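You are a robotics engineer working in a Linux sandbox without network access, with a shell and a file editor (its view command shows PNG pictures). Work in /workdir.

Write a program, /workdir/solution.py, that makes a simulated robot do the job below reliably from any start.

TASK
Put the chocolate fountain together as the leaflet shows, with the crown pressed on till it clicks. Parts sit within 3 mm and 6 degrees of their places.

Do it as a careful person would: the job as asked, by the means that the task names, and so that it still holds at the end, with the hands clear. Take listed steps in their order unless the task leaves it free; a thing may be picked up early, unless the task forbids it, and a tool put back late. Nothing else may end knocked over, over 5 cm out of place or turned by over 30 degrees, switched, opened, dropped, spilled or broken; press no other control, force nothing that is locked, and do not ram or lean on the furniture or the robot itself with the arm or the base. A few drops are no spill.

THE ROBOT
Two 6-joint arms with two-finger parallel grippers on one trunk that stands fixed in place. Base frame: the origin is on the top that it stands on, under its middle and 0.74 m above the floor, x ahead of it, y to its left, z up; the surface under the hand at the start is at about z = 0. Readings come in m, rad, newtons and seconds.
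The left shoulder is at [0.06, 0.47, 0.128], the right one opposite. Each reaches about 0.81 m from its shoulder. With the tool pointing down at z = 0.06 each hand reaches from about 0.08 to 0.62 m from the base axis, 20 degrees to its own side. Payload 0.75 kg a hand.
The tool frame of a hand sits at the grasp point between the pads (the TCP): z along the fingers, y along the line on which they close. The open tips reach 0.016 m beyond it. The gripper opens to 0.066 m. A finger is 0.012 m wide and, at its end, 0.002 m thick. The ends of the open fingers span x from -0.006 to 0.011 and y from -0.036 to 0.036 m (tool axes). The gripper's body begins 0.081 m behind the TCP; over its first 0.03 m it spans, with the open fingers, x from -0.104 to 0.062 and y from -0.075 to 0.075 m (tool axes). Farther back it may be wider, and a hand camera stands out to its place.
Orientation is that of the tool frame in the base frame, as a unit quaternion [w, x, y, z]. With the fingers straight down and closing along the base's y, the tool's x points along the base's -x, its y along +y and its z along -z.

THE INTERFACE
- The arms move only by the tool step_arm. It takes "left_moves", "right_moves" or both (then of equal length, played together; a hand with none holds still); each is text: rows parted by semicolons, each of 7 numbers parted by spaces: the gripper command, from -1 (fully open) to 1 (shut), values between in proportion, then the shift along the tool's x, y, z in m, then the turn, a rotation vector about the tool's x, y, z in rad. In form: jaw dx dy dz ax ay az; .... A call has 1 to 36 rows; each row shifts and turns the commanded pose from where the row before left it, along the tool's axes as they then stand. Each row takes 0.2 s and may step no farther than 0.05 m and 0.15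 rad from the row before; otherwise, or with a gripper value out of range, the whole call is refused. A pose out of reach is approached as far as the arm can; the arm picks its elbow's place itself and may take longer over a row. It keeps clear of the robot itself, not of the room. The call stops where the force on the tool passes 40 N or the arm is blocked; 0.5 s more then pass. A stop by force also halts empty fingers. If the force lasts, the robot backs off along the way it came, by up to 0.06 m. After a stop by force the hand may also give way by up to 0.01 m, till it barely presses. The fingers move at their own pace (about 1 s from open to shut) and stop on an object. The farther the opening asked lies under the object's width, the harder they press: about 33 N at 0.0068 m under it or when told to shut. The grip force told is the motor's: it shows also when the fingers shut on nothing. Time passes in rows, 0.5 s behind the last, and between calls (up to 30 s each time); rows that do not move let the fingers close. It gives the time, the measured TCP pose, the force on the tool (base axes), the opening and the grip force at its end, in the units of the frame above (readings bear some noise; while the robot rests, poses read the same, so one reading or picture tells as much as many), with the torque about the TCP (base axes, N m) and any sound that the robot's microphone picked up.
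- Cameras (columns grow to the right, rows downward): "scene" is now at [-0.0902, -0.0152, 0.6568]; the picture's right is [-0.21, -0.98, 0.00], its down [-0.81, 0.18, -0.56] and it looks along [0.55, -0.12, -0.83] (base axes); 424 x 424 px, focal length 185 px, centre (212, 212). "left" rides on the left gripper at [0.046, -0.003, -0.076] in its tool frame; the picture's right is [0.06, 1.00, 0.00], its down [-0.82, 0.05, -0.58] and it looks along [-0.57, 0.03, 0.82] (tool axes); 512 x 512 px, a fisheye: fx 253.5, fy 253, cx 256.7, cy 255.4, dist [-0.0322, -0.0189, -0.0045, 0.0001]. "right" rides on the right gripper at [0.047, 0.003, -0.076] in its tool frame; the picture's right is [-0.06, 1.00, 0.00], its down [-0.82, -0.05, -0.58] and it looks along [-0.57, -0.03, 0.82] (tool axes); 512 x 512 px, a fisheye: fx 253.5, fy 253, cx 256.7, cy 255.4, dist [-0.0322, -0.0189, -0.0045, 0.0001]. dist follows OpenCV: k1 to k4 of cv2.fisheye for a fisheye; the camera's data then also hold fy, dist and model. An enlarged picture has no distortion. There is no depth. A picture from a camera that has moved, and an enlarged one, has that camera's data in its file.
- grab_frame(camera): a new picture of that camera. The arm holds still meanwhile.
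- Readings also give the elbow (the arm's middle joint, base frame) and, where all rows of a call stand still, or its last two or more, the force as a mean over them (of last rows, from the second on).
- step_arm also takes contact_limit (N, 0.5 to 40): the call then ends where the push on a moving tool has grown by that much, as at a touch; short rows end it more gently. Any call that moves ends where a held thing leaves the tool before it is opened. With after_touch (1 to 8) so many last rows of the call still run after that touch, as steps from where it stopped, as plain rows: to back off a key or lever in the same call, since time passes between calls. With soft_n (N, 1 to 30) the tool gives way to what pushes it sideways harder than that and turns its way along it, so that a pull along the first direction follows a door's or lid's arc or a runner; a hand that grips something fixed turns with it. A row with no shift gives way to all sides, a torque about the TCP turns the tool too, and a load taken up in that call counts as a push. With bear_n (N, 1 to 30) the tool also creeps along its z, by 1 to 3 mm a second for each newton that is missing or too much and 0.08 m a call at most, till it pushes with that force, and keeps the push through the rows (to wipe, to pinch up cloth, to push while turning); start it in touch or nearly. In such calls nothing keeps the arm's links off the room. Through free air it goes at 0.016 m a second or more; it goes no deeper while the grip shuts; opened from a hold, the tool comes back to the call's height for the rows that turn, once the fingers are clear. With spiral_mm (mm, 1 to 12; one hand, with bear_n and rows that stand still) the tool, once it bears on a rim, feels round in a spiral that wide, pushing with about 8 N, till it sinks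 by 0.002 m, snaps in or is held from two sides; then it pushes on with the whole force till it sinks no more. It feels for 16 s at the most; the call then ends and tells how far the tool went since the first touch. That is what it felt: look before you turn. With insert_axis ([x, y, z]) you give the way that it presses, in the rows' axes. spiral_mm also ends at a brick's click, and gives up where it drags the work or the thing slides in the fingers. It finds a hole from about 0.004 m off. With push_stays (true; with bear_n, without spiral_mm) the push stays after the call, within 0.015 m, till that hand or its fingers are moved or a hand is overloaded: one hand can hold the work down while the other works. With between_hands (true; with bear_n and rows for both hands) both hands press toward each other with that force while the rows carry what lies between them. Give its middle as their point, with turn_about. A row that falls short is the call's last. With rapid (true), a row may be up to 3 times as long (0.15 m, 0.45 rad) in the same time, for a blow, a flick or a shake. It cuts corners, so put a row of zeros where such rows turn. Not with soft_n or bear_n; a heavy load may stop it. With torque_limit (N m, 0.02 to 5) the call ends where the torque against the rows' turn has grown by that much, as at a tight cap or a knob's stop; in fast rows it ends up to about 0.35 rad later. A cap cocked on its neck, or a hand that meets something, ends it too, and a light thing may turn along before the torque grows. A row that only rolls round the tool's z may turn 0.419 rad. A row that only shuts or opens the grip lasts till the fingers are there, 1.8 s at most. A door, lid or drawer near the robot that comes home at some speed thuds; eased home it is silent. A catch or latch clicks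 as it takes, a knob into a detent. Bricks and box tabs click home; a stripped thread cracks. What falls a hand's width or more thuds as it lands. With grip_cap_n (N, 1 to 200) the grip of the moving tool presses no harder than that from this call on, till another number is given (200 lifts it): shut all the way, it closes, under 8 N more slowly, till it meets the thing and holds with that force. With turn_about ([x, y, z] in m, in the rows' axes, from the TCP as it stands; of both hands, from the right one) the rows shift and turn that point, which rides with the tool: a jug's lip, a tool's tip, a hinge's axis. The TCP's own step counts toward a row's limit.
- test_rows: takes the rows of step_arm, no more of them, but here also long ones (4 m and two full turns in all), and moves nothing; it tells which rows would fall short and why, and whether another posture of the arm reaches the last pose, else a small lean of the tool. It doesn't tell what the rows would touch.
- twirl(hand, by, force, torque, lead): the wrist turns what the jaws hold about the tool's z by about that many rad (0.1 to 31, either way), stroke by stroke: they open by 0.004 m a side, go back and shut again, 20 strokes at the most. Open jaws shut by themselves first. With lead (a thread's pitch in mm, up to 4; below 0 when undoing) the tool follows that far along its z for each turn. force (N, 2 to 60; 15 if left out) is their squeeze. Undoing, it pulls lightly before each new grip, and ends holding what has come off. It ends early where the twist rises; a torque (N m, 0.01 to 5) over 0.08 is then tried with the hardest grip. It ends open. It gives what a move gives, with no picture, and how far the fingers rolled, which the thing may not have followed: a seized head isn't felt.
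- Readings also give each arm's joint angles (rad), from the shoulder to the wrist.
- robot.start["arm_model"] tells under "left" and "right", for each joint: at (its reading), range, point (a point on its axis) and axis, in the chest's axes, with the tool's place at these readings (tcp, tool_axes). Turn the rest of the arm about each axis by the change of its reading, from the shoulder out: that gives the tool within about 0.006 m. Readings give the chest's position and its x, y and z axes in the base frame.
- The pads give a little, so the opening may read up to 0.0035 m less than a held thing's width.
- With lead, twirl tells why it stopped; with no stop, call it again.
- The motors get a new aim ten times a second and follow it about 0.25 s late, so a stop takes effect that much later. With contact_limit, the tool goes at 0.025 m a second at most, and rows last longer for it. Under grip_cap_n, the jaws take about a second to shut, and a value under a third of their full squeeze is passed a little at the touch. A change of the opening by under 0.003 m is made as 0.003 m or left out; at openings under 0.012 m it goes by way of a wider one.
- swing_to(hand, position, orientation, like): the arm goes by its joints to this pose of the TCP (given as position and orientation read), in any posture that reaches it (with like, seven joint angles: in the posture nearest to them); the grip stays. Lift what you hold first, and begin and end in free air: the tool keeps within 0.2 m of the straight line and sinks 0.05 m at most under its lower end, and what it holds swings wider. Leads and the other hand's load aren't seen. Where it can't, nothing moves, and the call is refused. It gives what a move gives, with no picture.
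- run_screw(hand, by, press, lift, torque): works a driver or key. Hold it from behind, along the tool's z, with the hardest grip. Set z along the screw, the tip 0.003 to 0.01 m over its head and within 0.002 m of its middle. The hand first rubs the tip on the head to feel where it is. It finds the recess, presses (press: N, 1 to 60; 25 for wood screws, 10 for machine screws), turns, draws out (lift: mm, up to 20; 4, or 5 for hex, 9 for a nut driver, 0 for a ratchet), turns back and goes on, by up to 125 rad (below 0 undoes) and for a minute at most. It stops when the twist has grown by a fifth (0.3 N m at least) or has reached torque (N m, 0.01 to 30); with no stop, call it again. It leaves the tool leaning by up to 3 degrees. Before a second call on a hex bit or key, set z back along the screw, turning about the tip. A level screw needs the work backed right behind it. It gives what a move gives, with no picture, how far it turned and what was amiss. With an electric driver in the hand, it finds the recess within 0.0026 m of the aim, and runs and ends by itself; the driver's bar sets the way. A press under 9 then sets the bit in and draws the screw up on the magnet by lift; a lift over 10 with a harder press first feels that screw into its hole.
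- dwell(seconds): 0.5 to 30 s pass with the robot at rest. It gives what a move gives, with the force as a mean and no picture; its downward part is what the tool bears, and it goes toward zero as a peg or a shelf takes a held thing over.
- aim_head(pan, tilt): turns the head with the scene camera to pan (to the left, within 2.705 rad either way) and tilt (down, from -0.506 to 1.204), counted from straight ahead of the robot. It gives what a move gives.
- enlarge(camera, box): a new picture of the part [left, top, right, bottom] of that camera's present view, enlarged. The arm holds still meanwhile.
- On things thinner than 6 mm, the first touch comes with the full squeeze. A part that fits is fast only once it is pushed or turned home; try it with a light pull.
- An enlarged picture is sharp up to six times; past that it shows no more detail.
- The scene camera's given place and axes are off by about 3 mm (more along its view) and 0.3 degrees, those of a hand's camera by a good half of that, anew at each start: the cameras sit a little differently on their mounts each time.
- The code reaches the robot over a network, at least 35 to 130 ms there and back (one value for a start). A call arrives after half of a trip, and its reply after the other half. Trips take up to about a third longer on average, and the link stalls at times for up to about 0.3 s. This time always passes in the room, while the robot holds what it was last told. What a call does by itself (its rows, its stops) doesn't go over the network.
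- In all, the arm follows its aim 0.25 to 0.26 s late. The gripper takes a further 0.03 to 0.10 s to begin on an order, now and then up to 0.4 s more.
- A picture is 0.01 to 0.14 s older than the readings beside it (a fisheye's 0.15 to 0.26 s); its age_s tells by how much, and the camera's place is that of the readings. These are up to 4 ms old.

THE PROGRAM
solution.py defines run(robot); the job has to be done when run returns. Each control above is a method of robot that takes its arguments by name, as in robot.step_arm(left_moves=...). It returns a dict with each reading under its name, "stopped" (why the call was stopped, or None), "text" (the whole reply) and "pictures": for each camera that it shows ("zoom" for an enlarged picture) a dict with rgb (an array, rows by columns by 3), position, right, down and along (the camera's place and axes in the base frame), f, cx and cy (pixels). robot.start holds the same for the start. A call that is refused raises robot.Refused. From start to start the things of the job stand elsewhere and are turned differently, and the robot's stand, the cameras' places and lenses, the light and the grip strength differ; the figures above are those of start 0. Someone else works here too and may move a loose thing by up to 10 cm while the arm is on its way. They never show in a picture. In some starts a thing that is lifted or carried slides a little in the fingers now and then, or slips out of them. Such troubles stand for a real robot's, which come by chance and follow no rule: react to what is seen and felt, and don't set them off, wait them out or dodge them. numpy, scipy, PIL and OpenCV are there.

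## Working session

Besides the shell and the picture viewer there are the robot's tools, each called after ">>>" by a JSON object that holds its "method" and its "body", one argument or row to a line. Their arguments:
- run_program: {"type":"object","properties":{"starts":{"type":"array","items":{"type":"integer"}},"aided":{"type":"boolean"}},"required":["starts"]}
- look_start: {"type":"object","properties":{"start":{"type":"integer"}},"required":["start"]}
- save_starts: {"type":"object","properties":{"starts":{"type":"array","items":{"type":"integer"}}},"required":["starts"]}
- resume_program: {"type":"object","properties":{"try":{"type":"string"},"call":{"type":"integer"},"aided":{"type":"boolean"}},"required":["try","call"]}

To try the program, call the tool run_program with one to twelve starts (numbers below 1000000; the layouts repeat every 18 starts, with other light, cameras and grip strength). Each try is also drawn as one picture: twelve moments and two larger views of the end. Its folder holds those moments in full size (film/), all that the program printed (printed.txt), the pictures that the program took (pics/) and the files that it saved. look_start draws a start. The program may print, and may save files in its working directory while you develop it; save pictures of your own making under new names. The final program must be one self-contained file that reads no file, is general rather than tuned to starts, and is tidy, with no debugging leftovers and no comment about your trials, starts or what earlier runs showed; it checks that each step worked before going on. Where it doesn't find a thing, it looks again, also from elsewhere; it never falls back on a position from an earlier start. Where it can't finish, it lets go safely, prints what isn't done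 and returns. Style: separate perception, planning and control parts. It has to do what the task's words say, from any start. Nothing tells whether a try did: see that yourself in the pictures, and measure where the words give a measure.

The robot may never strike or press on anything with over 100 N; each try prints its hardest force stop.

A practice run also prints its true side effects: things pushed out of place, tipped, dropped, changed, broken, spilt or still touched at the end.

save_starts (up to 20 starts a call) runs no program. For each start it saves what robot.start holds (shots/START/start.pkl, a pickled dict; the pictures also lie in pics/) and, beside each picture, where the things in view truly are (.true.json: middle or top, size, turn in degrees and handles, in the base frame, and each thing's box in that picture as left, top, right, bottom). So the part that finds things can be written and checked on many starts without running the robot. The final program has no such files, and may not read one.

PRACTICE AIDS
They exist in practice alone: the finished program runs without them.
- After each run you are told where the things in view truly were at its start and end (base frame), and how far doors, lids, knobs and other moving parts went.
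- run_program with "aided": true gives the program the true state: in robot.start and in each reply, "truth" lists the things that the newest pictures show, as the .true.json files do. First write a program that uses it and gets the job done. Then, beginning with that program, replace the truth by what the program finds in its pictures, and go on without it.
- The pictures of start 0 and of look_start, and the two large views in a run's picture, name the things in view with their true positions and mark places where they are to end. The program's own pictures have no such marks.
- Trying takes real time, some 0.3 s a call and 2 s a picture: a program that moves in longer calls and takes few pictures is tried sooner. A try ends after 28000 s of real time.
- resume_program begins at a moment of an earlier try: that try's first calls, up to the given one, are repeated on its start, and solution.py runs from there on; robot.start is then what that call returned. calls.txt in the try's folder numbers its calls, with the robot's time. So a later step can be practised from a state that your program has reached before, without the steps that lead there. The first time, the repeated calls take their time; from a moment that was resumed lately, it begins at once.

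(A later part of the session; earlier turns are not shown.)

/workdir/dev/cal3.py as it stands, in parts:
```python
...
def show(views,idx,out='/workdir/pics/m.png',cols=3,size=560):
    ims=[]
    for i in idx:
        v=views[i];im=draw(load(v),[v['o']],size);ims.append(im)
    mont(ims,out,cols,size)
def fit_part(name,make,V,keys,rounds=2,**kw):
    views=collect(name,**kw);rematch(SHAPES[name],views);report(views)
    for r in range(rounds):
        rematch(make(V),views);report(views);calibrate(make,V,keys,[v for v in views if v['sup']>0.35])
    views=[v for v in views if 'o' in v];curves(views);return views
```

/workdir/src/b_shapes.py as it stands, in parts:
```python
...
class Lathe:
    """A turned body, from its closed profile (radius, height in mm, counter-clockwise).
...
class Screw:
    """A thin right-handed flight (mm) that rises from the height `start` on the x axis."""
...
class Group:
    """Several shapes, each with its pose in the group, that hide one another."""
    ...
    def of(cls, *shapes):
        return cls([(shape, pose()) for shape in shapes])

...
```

View /workdir/pics/m1.png

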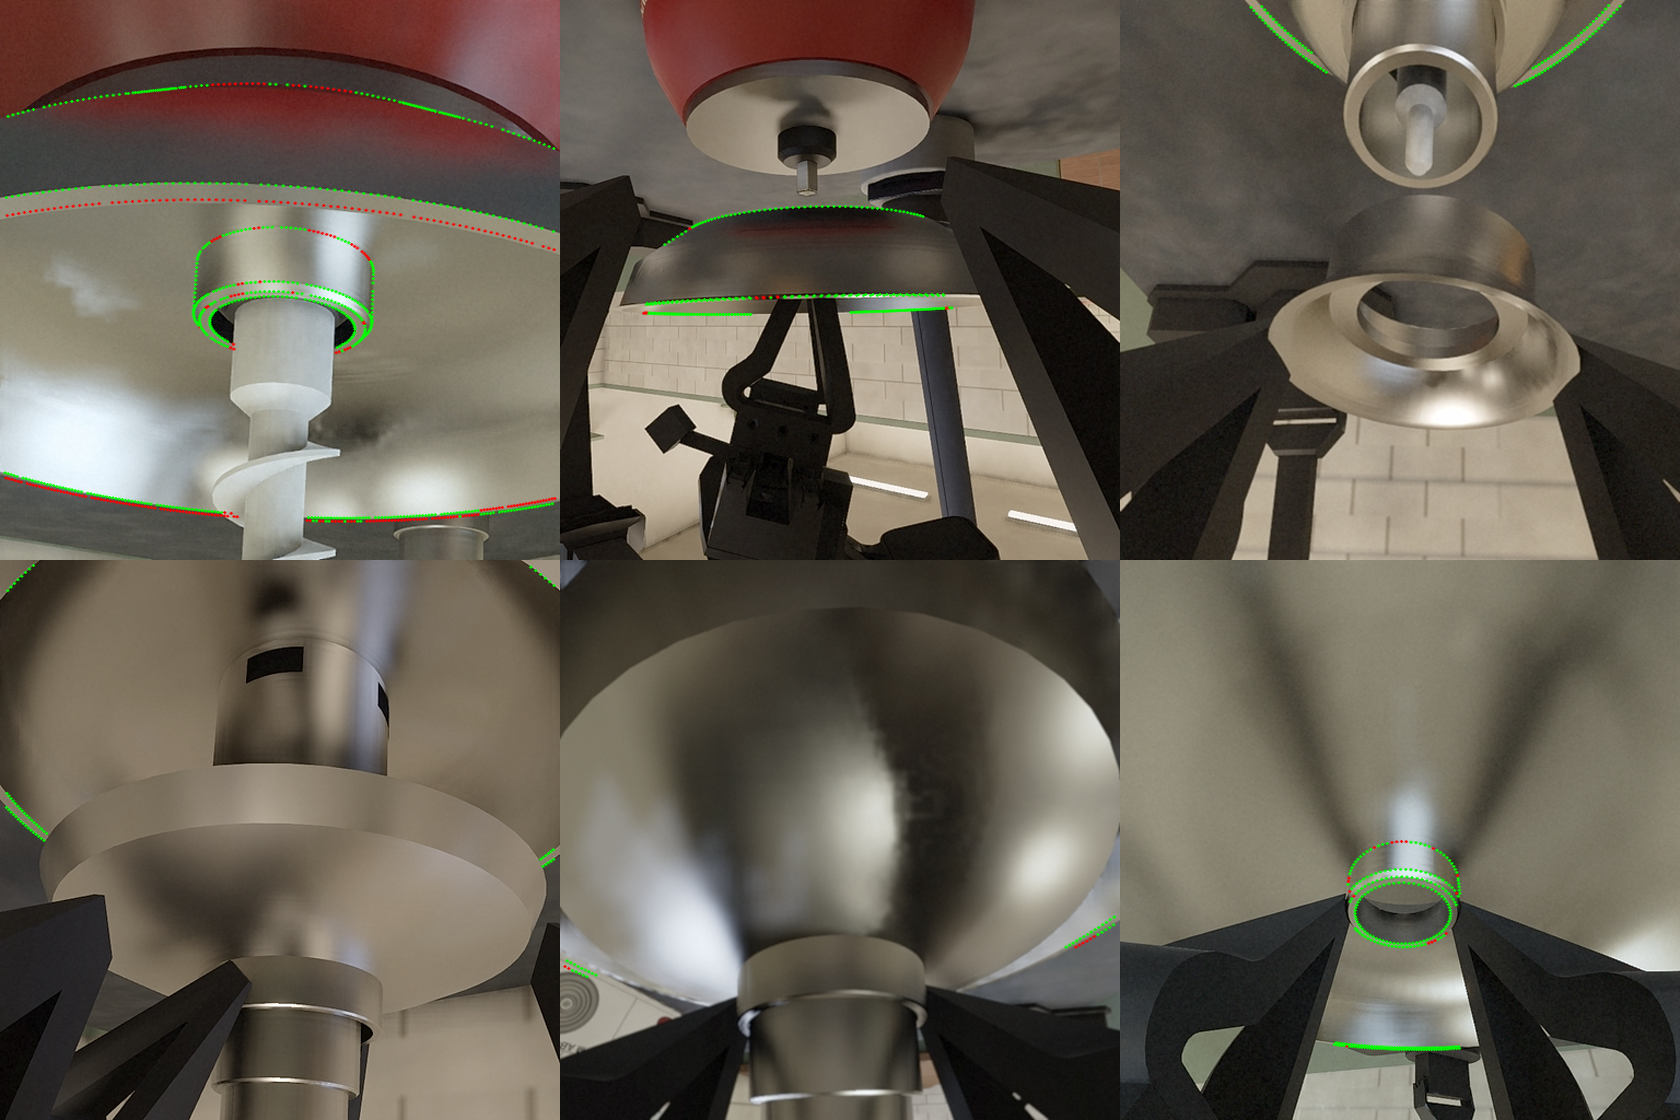

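View /workdir/pics/m2.png

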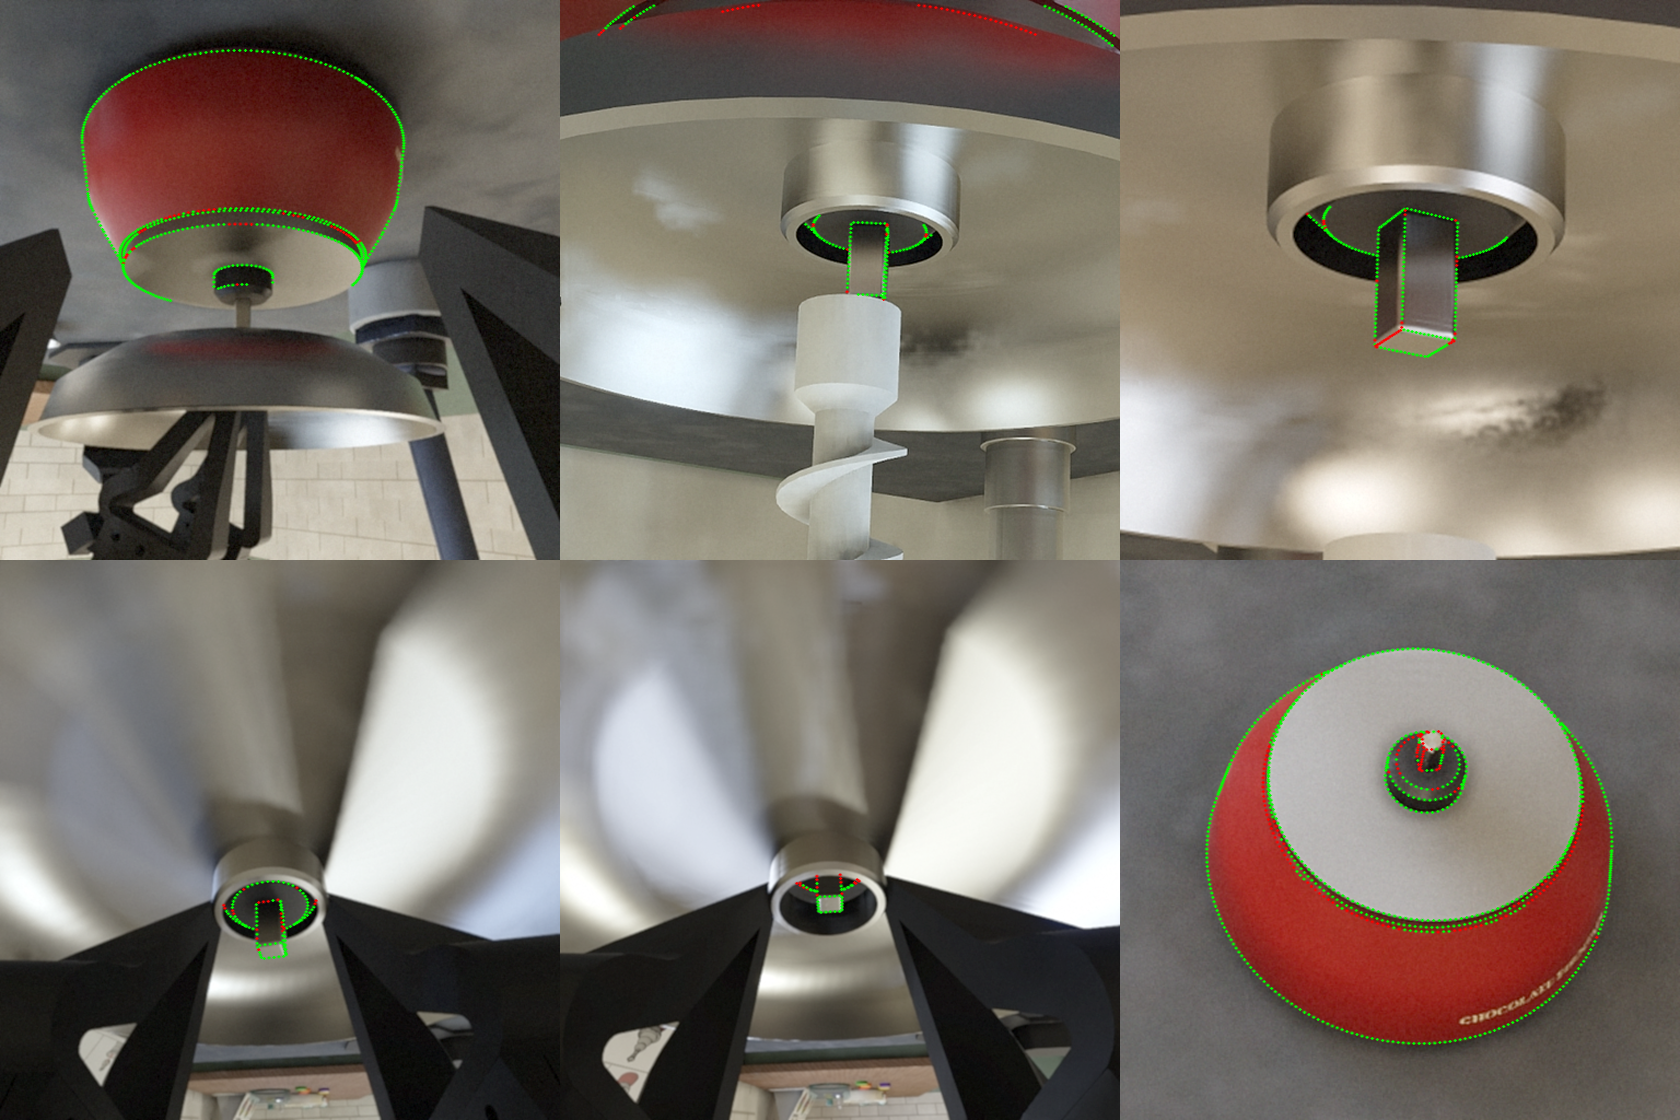

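```bash
cd /workdir; cat > dev/c_basin.py <<'E'
from cal3 import *
V=dict(b1=60,ra=72,rb=81.5,rc=87,rd=90.5,rin=88,hr=18.65,fz=2,hz=14.9,c=1.3,hb=15.2)
def make(v): return Lathe([(v['hb'],0),(v['b1'],0),(v['ra'],7),(v['rb'],15),(v['rc'],25),(v['rd'],33.5),(92,35),(v['rin'],35),(78,15),(55,v['fz']),(v['hr'],v['fz']),(v['hr'],v['hz']-v['c']),(v['hr']-v['c'],v['hz']),(v['hb'],v['hz'])],faint=[0,5])
views=fit_part('basin',make,V,list(V),per=16,nmax=150)
h=[i for i,v in enumerate(views) if v['kind']=='hand' and (v['o'].curves==3).any()];show(views,h[::max(len(h)//6,1)][:6],'/workdir/pics/m1.png')
E
cat > dev/c_auger.py <<'E'
from cal3 import *
V=dict(sr=10.48,sz=18,cr=6,cz=22,tz=149.3,tc=1,tz2=150.3,pr=3.05,pz=165,pr2=1.5,outer=12.87,start=23.8,pitch=20.81,th=1.13)
def make(v): return Group.of(Lathe([(0,0),(v['sr'],0),(v['sr'],v['sz']),(v['cr'],v['cz']),(v['cr'],v['tz']),(v['cr']-v['tc'],v['tz2']),(v['pr'],v['tz2']),(v['pr'],v['pz']),(v['pr2'],168),(0,168)],faint=[5,7]),Screw(v['cr'],v['outer'],v['start'],v['pitch'],5,v['th']))
views=fit_part('auger',make,V,list(V),per=14)
h=[i for i,v in enumerate(views) if v['kind']=='hand'];show(views,h[::max(len(h)//6,1)][:6],'/workdir/pics/m2.png')
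E
cat > dev/c_crown.py <<'E'
from cal3 import *
V=dict(bore=17.5,wall=20.4,wz=11,rin=27,fr=19.15,fz=10.2,hole=13.8,uz=7,rz=21.9)
def make(v): return Lathe([(v['bore'],0),(v['wall'],0),(v['wall'],v['wz']),(28,v['rz']),(28,22),(v['rin'],22),(v['fr'],v['fz']),(v['hole'],v['fz']),(v['hole'],v['uz']),(v['bore'],v['uz'])],faint=[3,5])
views=fit_part('crown',make,V,[k for k in V if k!='rz'],per=20,nmax=486)
h=[i for i,v in enumerate(views) if v['kind']!='scene'];show(views,h[::max(len(h)//9,1)][:9],'/workdir/pics/m3.png')
E
cat > dev/c_tower.py <<'E'
from cal3 import *
V=dict(r0=26.4,z0=50,r1=23.4,z1=86,r2=20.4,z2=122,r3=17.4,c=0.7,ct=0.7,bore=13.8)
def make(v): return Lathe([(20.4,0),(v['r0'],0),(v['r0'],v['z0']-v['c']),(v['r0']-v['c'],v['z0']),(v['r1'],v['z0']),(v['r1'],v['z1']-v['c']),(v['r1']-v['c'],v['z1']),(v['r2'],v['z1']),(v['r2'],v['z2']-v['c']),(v['r2']-v['c'],v['z2']),(v['r3'],v['z2']),(v['r3'],166-v['ct']),(v['r3']-v['ct'],166),(v['bore'],166),(v['bore'],25),(20.4,15)],faint=[3,6,9,12])
views=fit_part('tower',make,V,list(V),per=16,nmax=486)
h=[i for i,v in enumerate(views) if v['kind']!='scene'];show(views,h[::max(len(h)//6,1)][:6],'/workdir/pics/m4.png')
E
cd dev; export OPENBLAS_NUM_THREADS=1; (python c_basin.py > /tmp/o1 2>&1; python c_crown.py > /tmp/o3 2>&1 ) & (python c_auger.py > /tmp/o2 2>&1; python c_tower.py > /tmp/o4 2>&1); wait; cat /tmp/o1 /tmp/o2 /tmp/o3 /tmp/o4
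```

```text
   support {'scene': (32, 0.74), 'held': (28, 0.526), 'hand': (28, 0.5)}
   support {'scene': (32, 0.758), 'held': (28, 0.662), 'hand': (28, 0.565)}
b1=61.07(0.05) ra=70.97(0.06) rb=82.00(0.04) rc=87.45(0.05) rd=91.09(0.53) rin=87.88(0.02) hr=18.67(0.01) fz=2.14(0.03) hz=14.95(0.02) c=1.39(0.01) hb=15.19(0.01)
   support {'scene': (32, 0.761), 'held': (28, 0.658), 'hand': (28, 0.583)}
   support {'scene': (32, 0.758), 'held': (28, 0.66), 'hand': (28, 0.59)}
b1=61.04(0.05) ra=70.91(0.06) rb=81.93(0.04) rc=87.74(0.04) rd=91.33(0.38) rin=87.89(0.02) hr=18.69(0.01) fz=2.09(0.03) hz=14.92(0.02) c=1.39(0.01) hb=15.20(0.01)
   support {'scene': (32, 0.759), 'held': (28, 0.658), 'hand': (28, 0.587)}
   curve 3 (v1 ring) {'hand': (48, 0.67)}
   curve 4 (v1 limb) {'hand': (8, 0.67)}
   curve 5 (v1 limb) {'hand': (8, 0.68)}
   curve 6 (v2 ring) {'hand': (3, 0.66)}
   curve 7 (v2 limb) {'hand': (8, 0.64)}
   curve 8 (v2 limb) {'hand': (9, 0.64)}
   curve 9 (v3 ring) {'scene': (26, 0.37), 'hand': (26, 0.65)}
   curve 10 (v3 limb) {'scene': (6, 0.35), 'hand': (3, 0.27)}
   curve 11 (v3 limb) {'scene': (6, 0.34), 'hand': (4, 0.27)}
   curve 12 (v4 ring) {'scene': (42, 0.62), 'hand': (3, 0.04)}
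   curve 13 (v4 limb) {'scene': (5, 0.74), 'hand': (5, 0.26)}
   curve 14 (v4 limb) {'scene': (4, 0.74), 'hand': (3, 0.34)}
   curve 16 (v5 limb) {'scene': (1, 0.8), 'hand': (1, 0.91)}
   curve 17 (v5 limb) {'scene': (1, 0.82), 'hand': (1, 0.71)}
   curve 18 (v6 ring) {'scene': (218, 0.84), 'held': (49, 0.52), 'hand': (166, 0.53)}
   curve 21 (v7 ring) {'scene': (216, 0.78), 'held': (48, 0.64), 'hand': (178, 0.48)}
   curve 30 (v10 ring) {'scene': (25, 0.62), 'held': (33, 0.48), 'hand': (41, 0.42)}
   curve 31 (v10 limb) {'scene': (6, 0.58), 'held': (3, 0.53), 'hand': (9, 0.77)}
   curve 32 (v10 limb) {'scene': (6, 0.65), 'held': (3, 0.56), 'hand': (9, 0.76)}
   curve 33 (v11 ring) {'scene': (47, 0.54), 'held': (32, 0.74), 'hand': (55, 0.71)}
   curve 34 (v11 limb) {'held': (1, 0.71), 'hand': (1, 0.22)}
   curve 35 (v11 limb) {'held': (1, 0.63), 'hand': (1, 0.28)}
   curve 36 (v12 ring) {'scene': (43, 0.7), 'held': (57, 0.66), 'hand': (71, 0.5)}
   curve 39 (v13 ring) {'scene': (38, 0.87), 'held': (64, 0.85), 'hand': (63, 0.84)}
   support {'scene': (28, 0.611), 'hand': (56, 0.622)}
   support {'scene': (28, 0.611), 'hand': (56, 0.622)}
sr=10.52(0.01) sz=18.04(0.03) cr=5.99(0.01) cz=22.02(0.03) tz=150.03(0.04) tc=2.48(0.11) tz2=152.09(0.05) pr=3.00(0.01) pz=166.02(0.10) pr2=1.83(0.02) outer=12.76(0.02) start=23.95(0.05) pitch=20.85(0.02) th=1.28(0.02)
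   support {'scene': (28, 0.678), 'hand': (56, 0.676)}
   support {'scene': (28, 0.664), 'hand': (56, 0.683)}
sr=10.52(0.01) sz=18.04(0.03) cr=5.99(0.01) cz=22.02(0.03) tz=150.03(0.04) tc=2.64(0.14) tz2=152.09(0.05) pr=3.00(0.01) pz=166.04(0.10) pr2=1.84(0.02) outer=12.76(0.02) start=23.95(0.05) pitch=20.85(0.02) th=1.28(0.02)
   support {'scene': (28, 0.677), 'hand': (56, 0.682)}
   curve 3 (v1 ring) {'hand': (28, 0.76), 'scene': (17, 0.72)}
   curve 4 (v1 limb) {'hand': (14, 0.81), 'scene': (9, 0.74)}
   curve 5 (v1 limb) {'hand': (16, 0.87), 'scene': (9, 0.87)}
   curve 6 (v2 ring) {'hand': (32, 0.78), 'scene': (22, 0.58)}
   curve 7 (v2 limb) {'hand': (6, 0.72)}
   curve 8 (v2 limb) {'hand': (6, 0.82)}
   curve 9 (v3 ring) {'hand': (14, 0.57), 'scene': (8, 0.51)}
   curve 10 (v3 limb) {'hand': (24, 0.57), 'scene': (10, 0.51)}
   curve 11 (v3 limb) {'hand': (32, 0.6), 'scene': (17, 0.54)}
   curve 12 (v4 ring) {'hand': (19, 0.72), 'scene': (16, 0.78)}
   curve 13 (v4 limb) {'hand': (1, 0.62)}
   curve 14 (v4 limb) {'hand': (1, 0.82)}
   curve 18 (v6 ring) {'hand': (6, 0.74), 'scene': (5, 0.64)}
   curve 19 (v6 limb) {'hand': (9, 0.68), 'scene': (7, 0.69)}
   curve 20 (v6 limb) {'hand': (9, 0.71), 'scene': (7, 0.71)}
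   curve 22 (v7 limb) {'hand': (1, 0.68), 'scene': (1, 0.8)}
   curve 23 (v7 limb) {'hand': (1, 0.77), 'scene': (1, 0.82)}
   curve 24 (v8 ring) {'hand': (10, 0.63), 'scene': (11, 0.57)}
   curve 100 (v33 limb) {'hand': (130, 0.76), 'scene': (147, 0.67)}
   curve 101 (v33 limb) {'hand': (101, 0.61), 'scene': (98, 0.68)}
   curve 102 (v34 ring) {'hand': (4, 0.49), 'scene': (2, 0.35)}
   curve 103 (v34 limb) {'hand': (4, 0.56)}
   curve 104 (v34 limb) {'hand': (4, 0.44), 'scene': (2, 0.72)}
   curve 105 (v35 ring) {'hand': (4, 0.08)}
   support {'scene': (30, 0.652), 'held': (24, 0.525), 'hand': (24, 0.563)}
   support {'scene': (30, 0.652), 'held': (24, 0.525), 'hand': (24, 0.563)}
bore=18.28(0.03) wall=20.45(0.01) wz=11.24(0.03) rin=27.00(1.50) fr=19.10(0.01) fz=10.70(0.01) hole=13.81(0.01) uz=7.75(0.02)
   support {'scene': (30, 0.668), 'held': (24, 0.638), 'hand': (24, 0.665)}
   support {'scene': (30, 0.665), 'held': (24, 0.644), 'hand': (24, 0.664)}
bore=18.28(0.03) wall=20.45(0.01) wz=11.24(0.03) rin=27.00(1.50) fr=19.10(0.01) fz=10.71(0.01) hole=13.81(0.01) uz=7.76(0.02)
   support {'scene': (30, 0.668), 'held': (24, 0.644), 'hand': (24, 0.665)}
   curve 0 (v0 ring) {'scene': (9, 0.19), 'hand': (49, 0.42), 'held': (37, 0.6)}
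   curve 3 (v1 ring) {'scene': (16, 0.35), 'hand': (76, 0.35), 'held': (60, 0.51)}
   curve 4 (v1 limb) {'scene': (1, 0.29), 'hand': (12, 0.47), 'held': (10, 0.49)}
   curve 5 (v1 limb) {'hand': (9, 0.4), 'held': (10, 0.43), 'scene': (1, 0.0)}
   curve 7 (v2 limb) {'hand': (17, 0.43), 'held': (14, 0.38), 'scene': (6, 0.66)}
   curve 8 (v2 limb) {'hand': (21, 0.35), 'held': (14, 0.34), 'scene': (6, 0.07)}
   curve 12 (v4 ring) {'scene': (65, 0.77), 'hand': (185, 0.84), 'held': (135, 0.75)}
   curve 18 (v6 ring) {'scene': (37, 0.73), 'hand': (86, 0.76), 'held': (59, 0.71)}
   curve 21 (v7 ring) {'scene': (29, 0.87), 'hand': (76, 0.91), 'held': (50, 0.76)}
   curve 24 (v8 ring) {'scene': (16, 0.45), 'hand': (67, 0.27), 'held': (36, 0.43)}
   support {'scene': (32, 0.583), 'hand': (64, 0.674)}
   support {'scene': (32, 0.583), 'hand': (64, 0.674)}
r0=26.47(0.02) z0=50.07(0.04) r1=23.43(0.02) z1=86.07(0.05) r2=20.41(0.02) z2=122.01(0.05) r3=17.42(0.02) c=0.75(0.02) ct=0.78(0.03) bore=14.04(0.02)
   support {'scene': (30, 0.649), 'hand': (64, 0.679)}
   support {'scene': (32, 0.606), 'hand': (64, 0.681)}
r0=26.47(0.02) z0=50.06(0.04) r1=23.43(0.02) z1=86.07(0.05) r2=20.41(0.02) z2=122.00(0.05) r3=17.43(0.02) c=0.75(0.02) ct=0.79(0.03) bore=14.04(0.02)
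   support {'scene': (30, 0.647), 'hand': (64, 0.68)}
   curve 0 (v0 ring) {'hand': (106, 0.72)}
   curve 3 (v1 ring) {'scene': (47, 0.57), 'hand': (89, 0.73)}
   curve 4 (v1 limb) {'scene': (28, 0.56), 'hand': (37, 0.73)}
   curve 5 (v1 limb) {'scene': (27, 0.62), 'hand': (39, 0.72)}
   curve 6 (v2 ring) {'scene': (52, 0.75), 'hand': (74, 0.72)}
   curve 7 (v2 limb) {'hand': (1, 0.67)}
   curve 8 (v2 limb) {'hand': (1, 0.71)}
   curve 12 (v4 ring) {'scene': (37, 0.52), 'hand': (64, 0.56)}
   curve 13 (v4 limb) {'scene': (16, 0.56), 'hand': (14, 0.69)}
   curve 14 (v4 limb) {'scene': (19, 0.66), 'hand': (14, 0.62)}
   curve 15 (v5 ring) {'scene': (34, 0.72), 'hand': (50, 0.78)}
   curve 16 (v5 limb) {'hand': (1, 0.8)}
   curve 17 (v5 limb) {'hand': (1, 0.73)}
   curve 21 (v7 ring) {'scene': (27, 0.49), 'hand': (39, 0.58)}
   curve 22 (v7 limb) {'scene': (15, 0.56), 'hand': (14, 0.59)}
   curve 23 (v7 limb) {'scene': (15, 0.64), 'hand': (14, 0.62)}
   curve 24 (v8 ring) {'scene': (35, 0.7), 'hand': (46, 0.75)}
   curve 25 (v8 limb) {'hand': (1, 0.79)}
   curve 26 (v8 limb) {'hand': (1, 0.69)}
   curve 30 (v10 ring) {'scene': (25, 0.45), 'hand': (34, 0.56)}
   curve 31 (v10 limb) {'scene': (19, 0.53), 'hand': (18, 0.63)}
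   curve 32 (v10 limb) {'scene': (21, 0.53), 'hand': (18, 0.69)}
   curve 33 (v11 ring) {'scene': (46, 0.79), 'hand': (35, 0.67)}
   curve 34 (v11 limb) {'hand': (1, 0.57), 'scene': (1, 0.88)}
   curve 35 (v11 limb) {'hand': (1, 0.61), 'scene': (1, 0.87)}
   curve 39 (v13 ring) {'scene': (40, 0.87), 'hand': (49, 0.79)}
```

View /workdir/pics/m3.png

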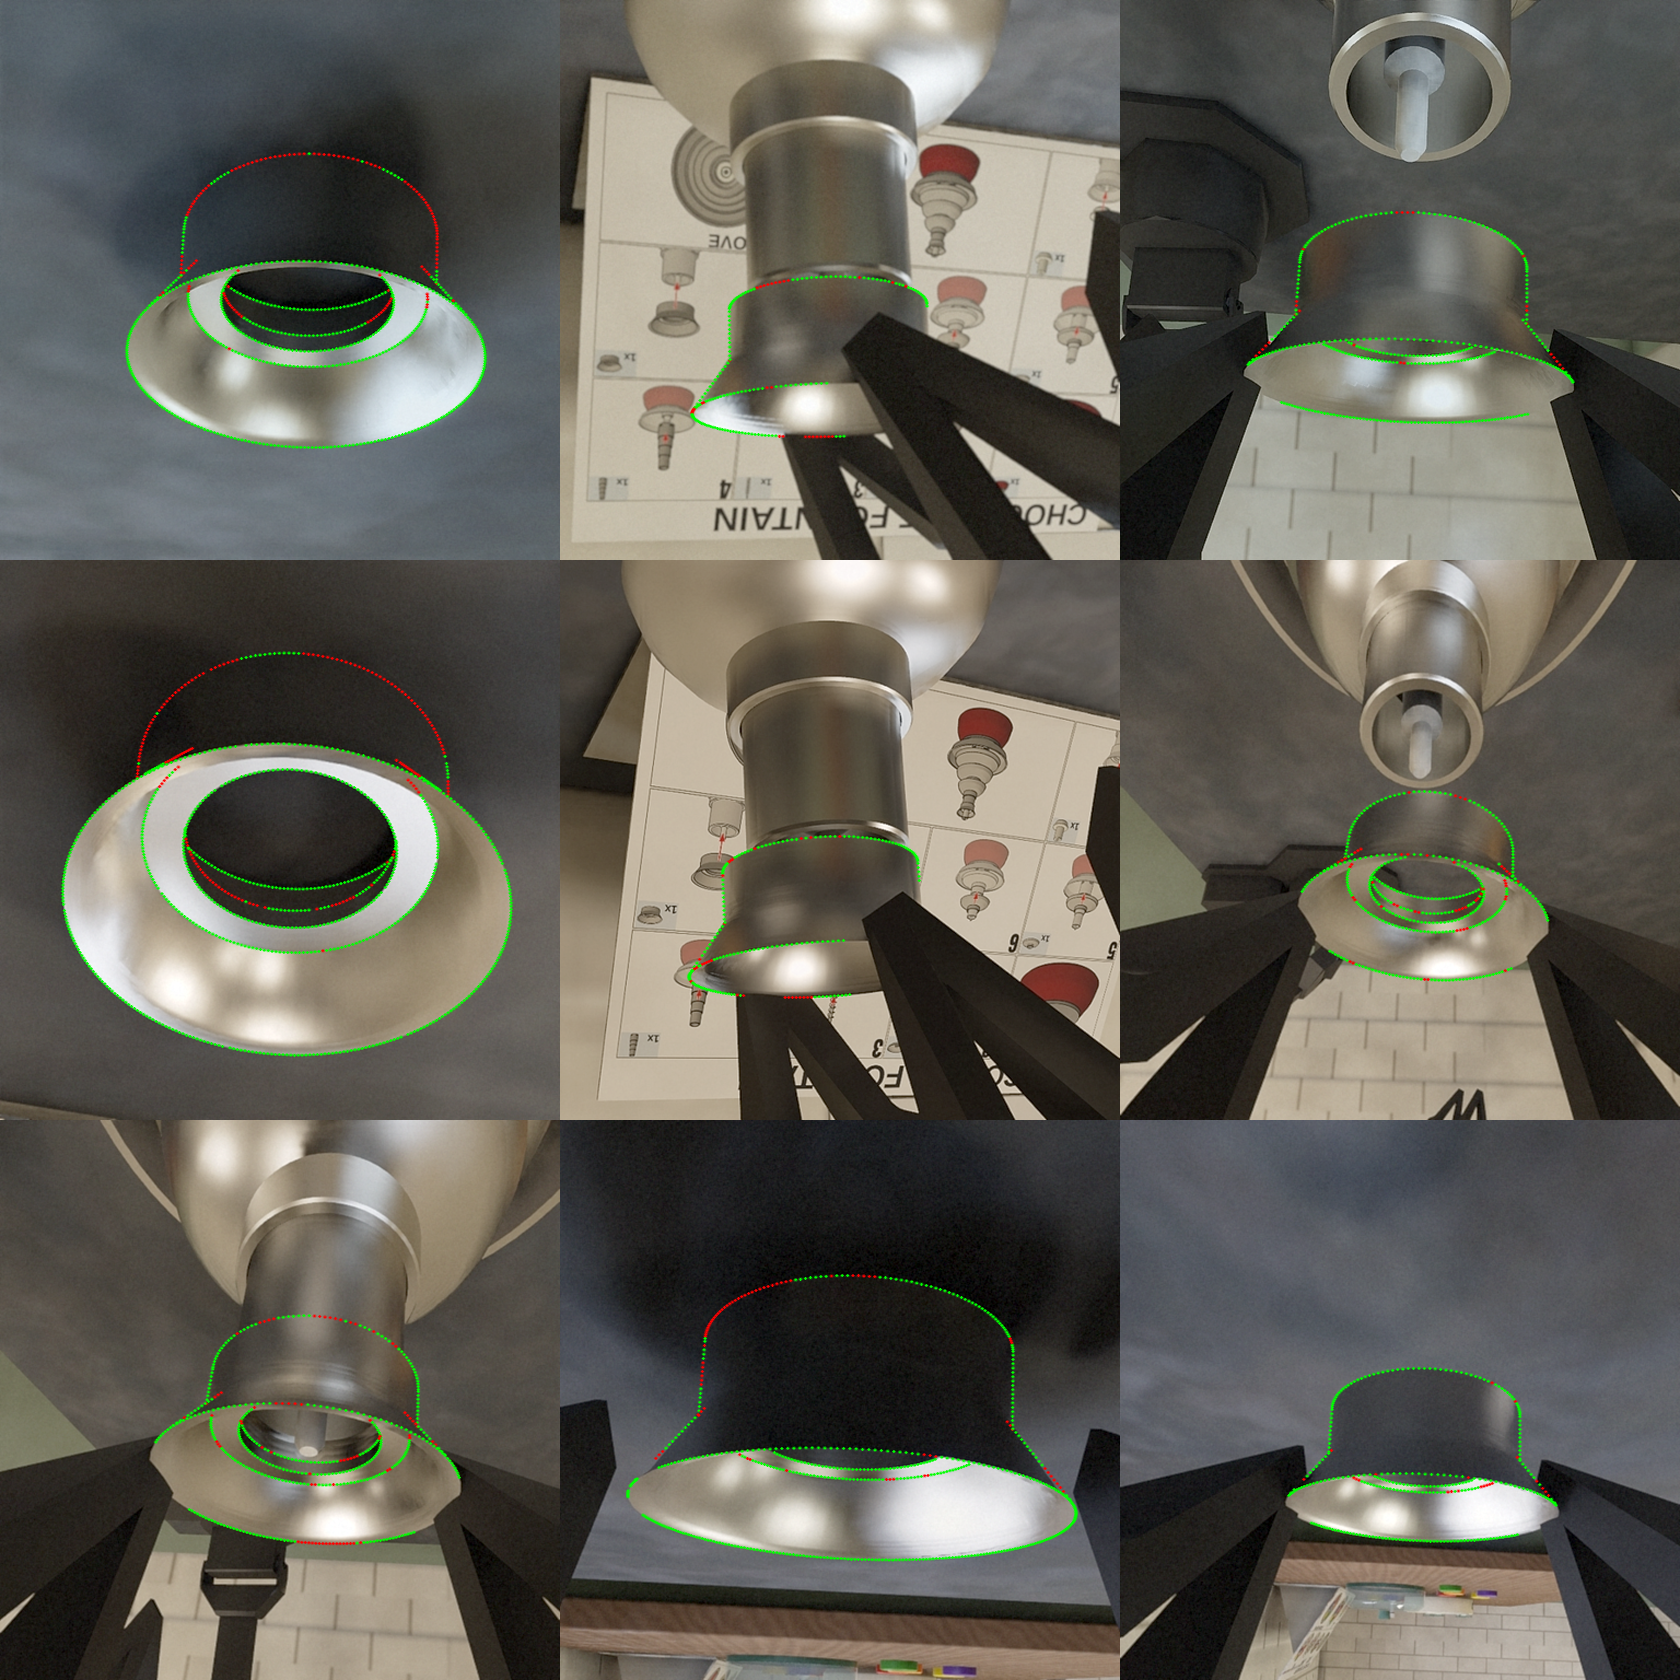

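```bash
cd /workdir; cat > dev/c_tier.py <<'E'
from cal3 import *
name=sys.argv[1]+' tier';rim,knee,collar,bore={'large':(70,47,26.5,23.9),'middle':(56,38.5,23.5,20.9),'small':(43,30.5,20.5,17.9)}[sys.argv[1]]
V=dict(r1=rim-3.6,z1=10,knee=knee,kz=18.6,collar=collar,cz=22,c=.5,bore=bore,bz=20)
def make(v): return Lathe([(rim-2,0),(rim,0),(v['r1'],v['z1']),(v['knee'],v['kz']),(v['collar'],v['cz']),(v['collar'],35-v['c']),(v['collar']-v['c'],35),(v['bore'],35),(v['bore'],v['bz']),(knee,16),(rim-5.5,9)],faint=[6])
views=fit_part(name,make,V,list(V),per=16,nmax=486,rounds=1)
h=[i for i,v in enumerate(views) if v['kind']!='scene'];show(views,h[::max(len(h)//6,1)][:6],f'/workdir/pics/m_{sys.argv[1]}.png')
E
cd dev; export OPENBLAS_NUM_THREADS=1; (python c_tier.py large > /tmp/o1 2>&1; python c_tier.py middle > /tmp/o3 2>&1 ) & (python c_tier.py small > /tmp/o2 2>&1); wait; cat /tmp/o1; head -4 /tmp/o3; head -4 /tmp/o2
```

```text
   support {'scene': (32, 0.702), 'held': (31, 0.642), 'hand': (61, 0.674)}
   support {'scene': (32, 0.702), 'held': (31, 0.642), 'hand': (61, 0.674)}
r1=66.03(0.01) z1=10.02(0.01) knee=48.03(0.28) kz=18.05(0.10) collar=26.42(0.01) cz=21.94(0.02) c=0.57(0.02) bore=23.81(0.01) bz=20.37(0.03)
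   support {'scene': (32, 0.723), 'held': (31, 0.691), 'hand': (61, 0.725)}
   curve 0 (v0 ring) {'hand': (237, 0.5), 'held': (11, 0.6)}
   curve 3 (v1 ring) {'scene': (89, 0.59), 'hand': (92, 0.65), 'held': (26, 0.57)}
   curve 4 (v1 limb) {'scene': (5, 0.83), 'hand': (6, 0.68), 'held': (5, 0.55)}
   curve 5 (v1 limb) {'scene': (5, 0.9), 'hand': (7, 0.67), 'held': (6, 0.61)}
   curve 6 (v2 ring) {'scene': (117, 0.88), 'hand': (123, 0.81), 'held': (135, 0.69)}
   curve 7 (v2 limb) {'hand': (8, 0.72)}
   curve 8 (v2 limb) {'hand': (14, 0.63)}
   curve 9 (v3 ring) {'hand': (27, 0.56)}
   curve 10 (v3 limb) {'hand': (11, 0.62)}
   curve 11 (v3 limb) {'hand': (11, 0.56)}
   curve 12 (v4 ring) {'scene': (30, 0.57), 'hand': (44, 0.63), 'held': (52, 0.71)}
   curve 13 (v4 limb) {'scene': (6, 0.41), 'hand': (6, 0.65), 'held': (3, 0.83)}
   curve 14 (v4 limb) {'scene': (6, 0.44), 'hand': (7, 0.67), 'held': (2, 0.52)}
   curve 15 (v5 ring) {'scene': (55, 0.57), 'hand': (44, 0.64), 'held': (47, 0.49)}
   curve 16 (v5 limb) {'hand': (1, 0.47), 'scene': (1, 0.91)}
   curve 17 (v5 limb) {'hand': (1, 0.47)}
   curve 21 (v7 ring) {'scene': (50, 0.83), 'hand': (44, 0.72), 'held': (86, 0.84)}
   curve 24 (v8 ring) {'scene': (24, 0.53), 'hand': (35, 0.71), 'held': (22, 0.53)}
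   curve 30 (v10 ring) {'hand': (133, 0.62)}
   support {'scene': (32, 0.64), 'held': (30, 0.634), 'hand': (56, 0.651)}
   support {'scene': (32, 0.64), 'held': (30, 0.634), 'hand': (56, 0.651)}
r1=52.04(0.02) z1=9.93(0.03) knee=39.88(0.12) kz=17.90(0.07) collar=23.42(0.01) cz=21.93(0.01) c=0.35(0.01) bore=20.81(0.01) bz=20.65(0.03)
   support {'scene': (32, 0.65), 'held': (30, 0.67), 'hand': (56, 0.681)}
   support {'scene': (30, 0.581), 'held': (19, 0.633), 'hand': (47, 0.611)}
   support {'scene': (30, 0.581), 'held': (19, 0.633), 'hand': (47, 0.611)}
r1=38.94(0.04) z1=9.90(0.06) knee=31.93(0.07) kz=17.90(0.07) collar=20.44(0.01) cz=22.00(0.01) c=0.50(0.01) bore=17.84(0.01) bz=20.65(0.03)
   support {'scene': (30, 0.599), 'held': (19, 0.688), 'hand': (47, 0.661)}
```

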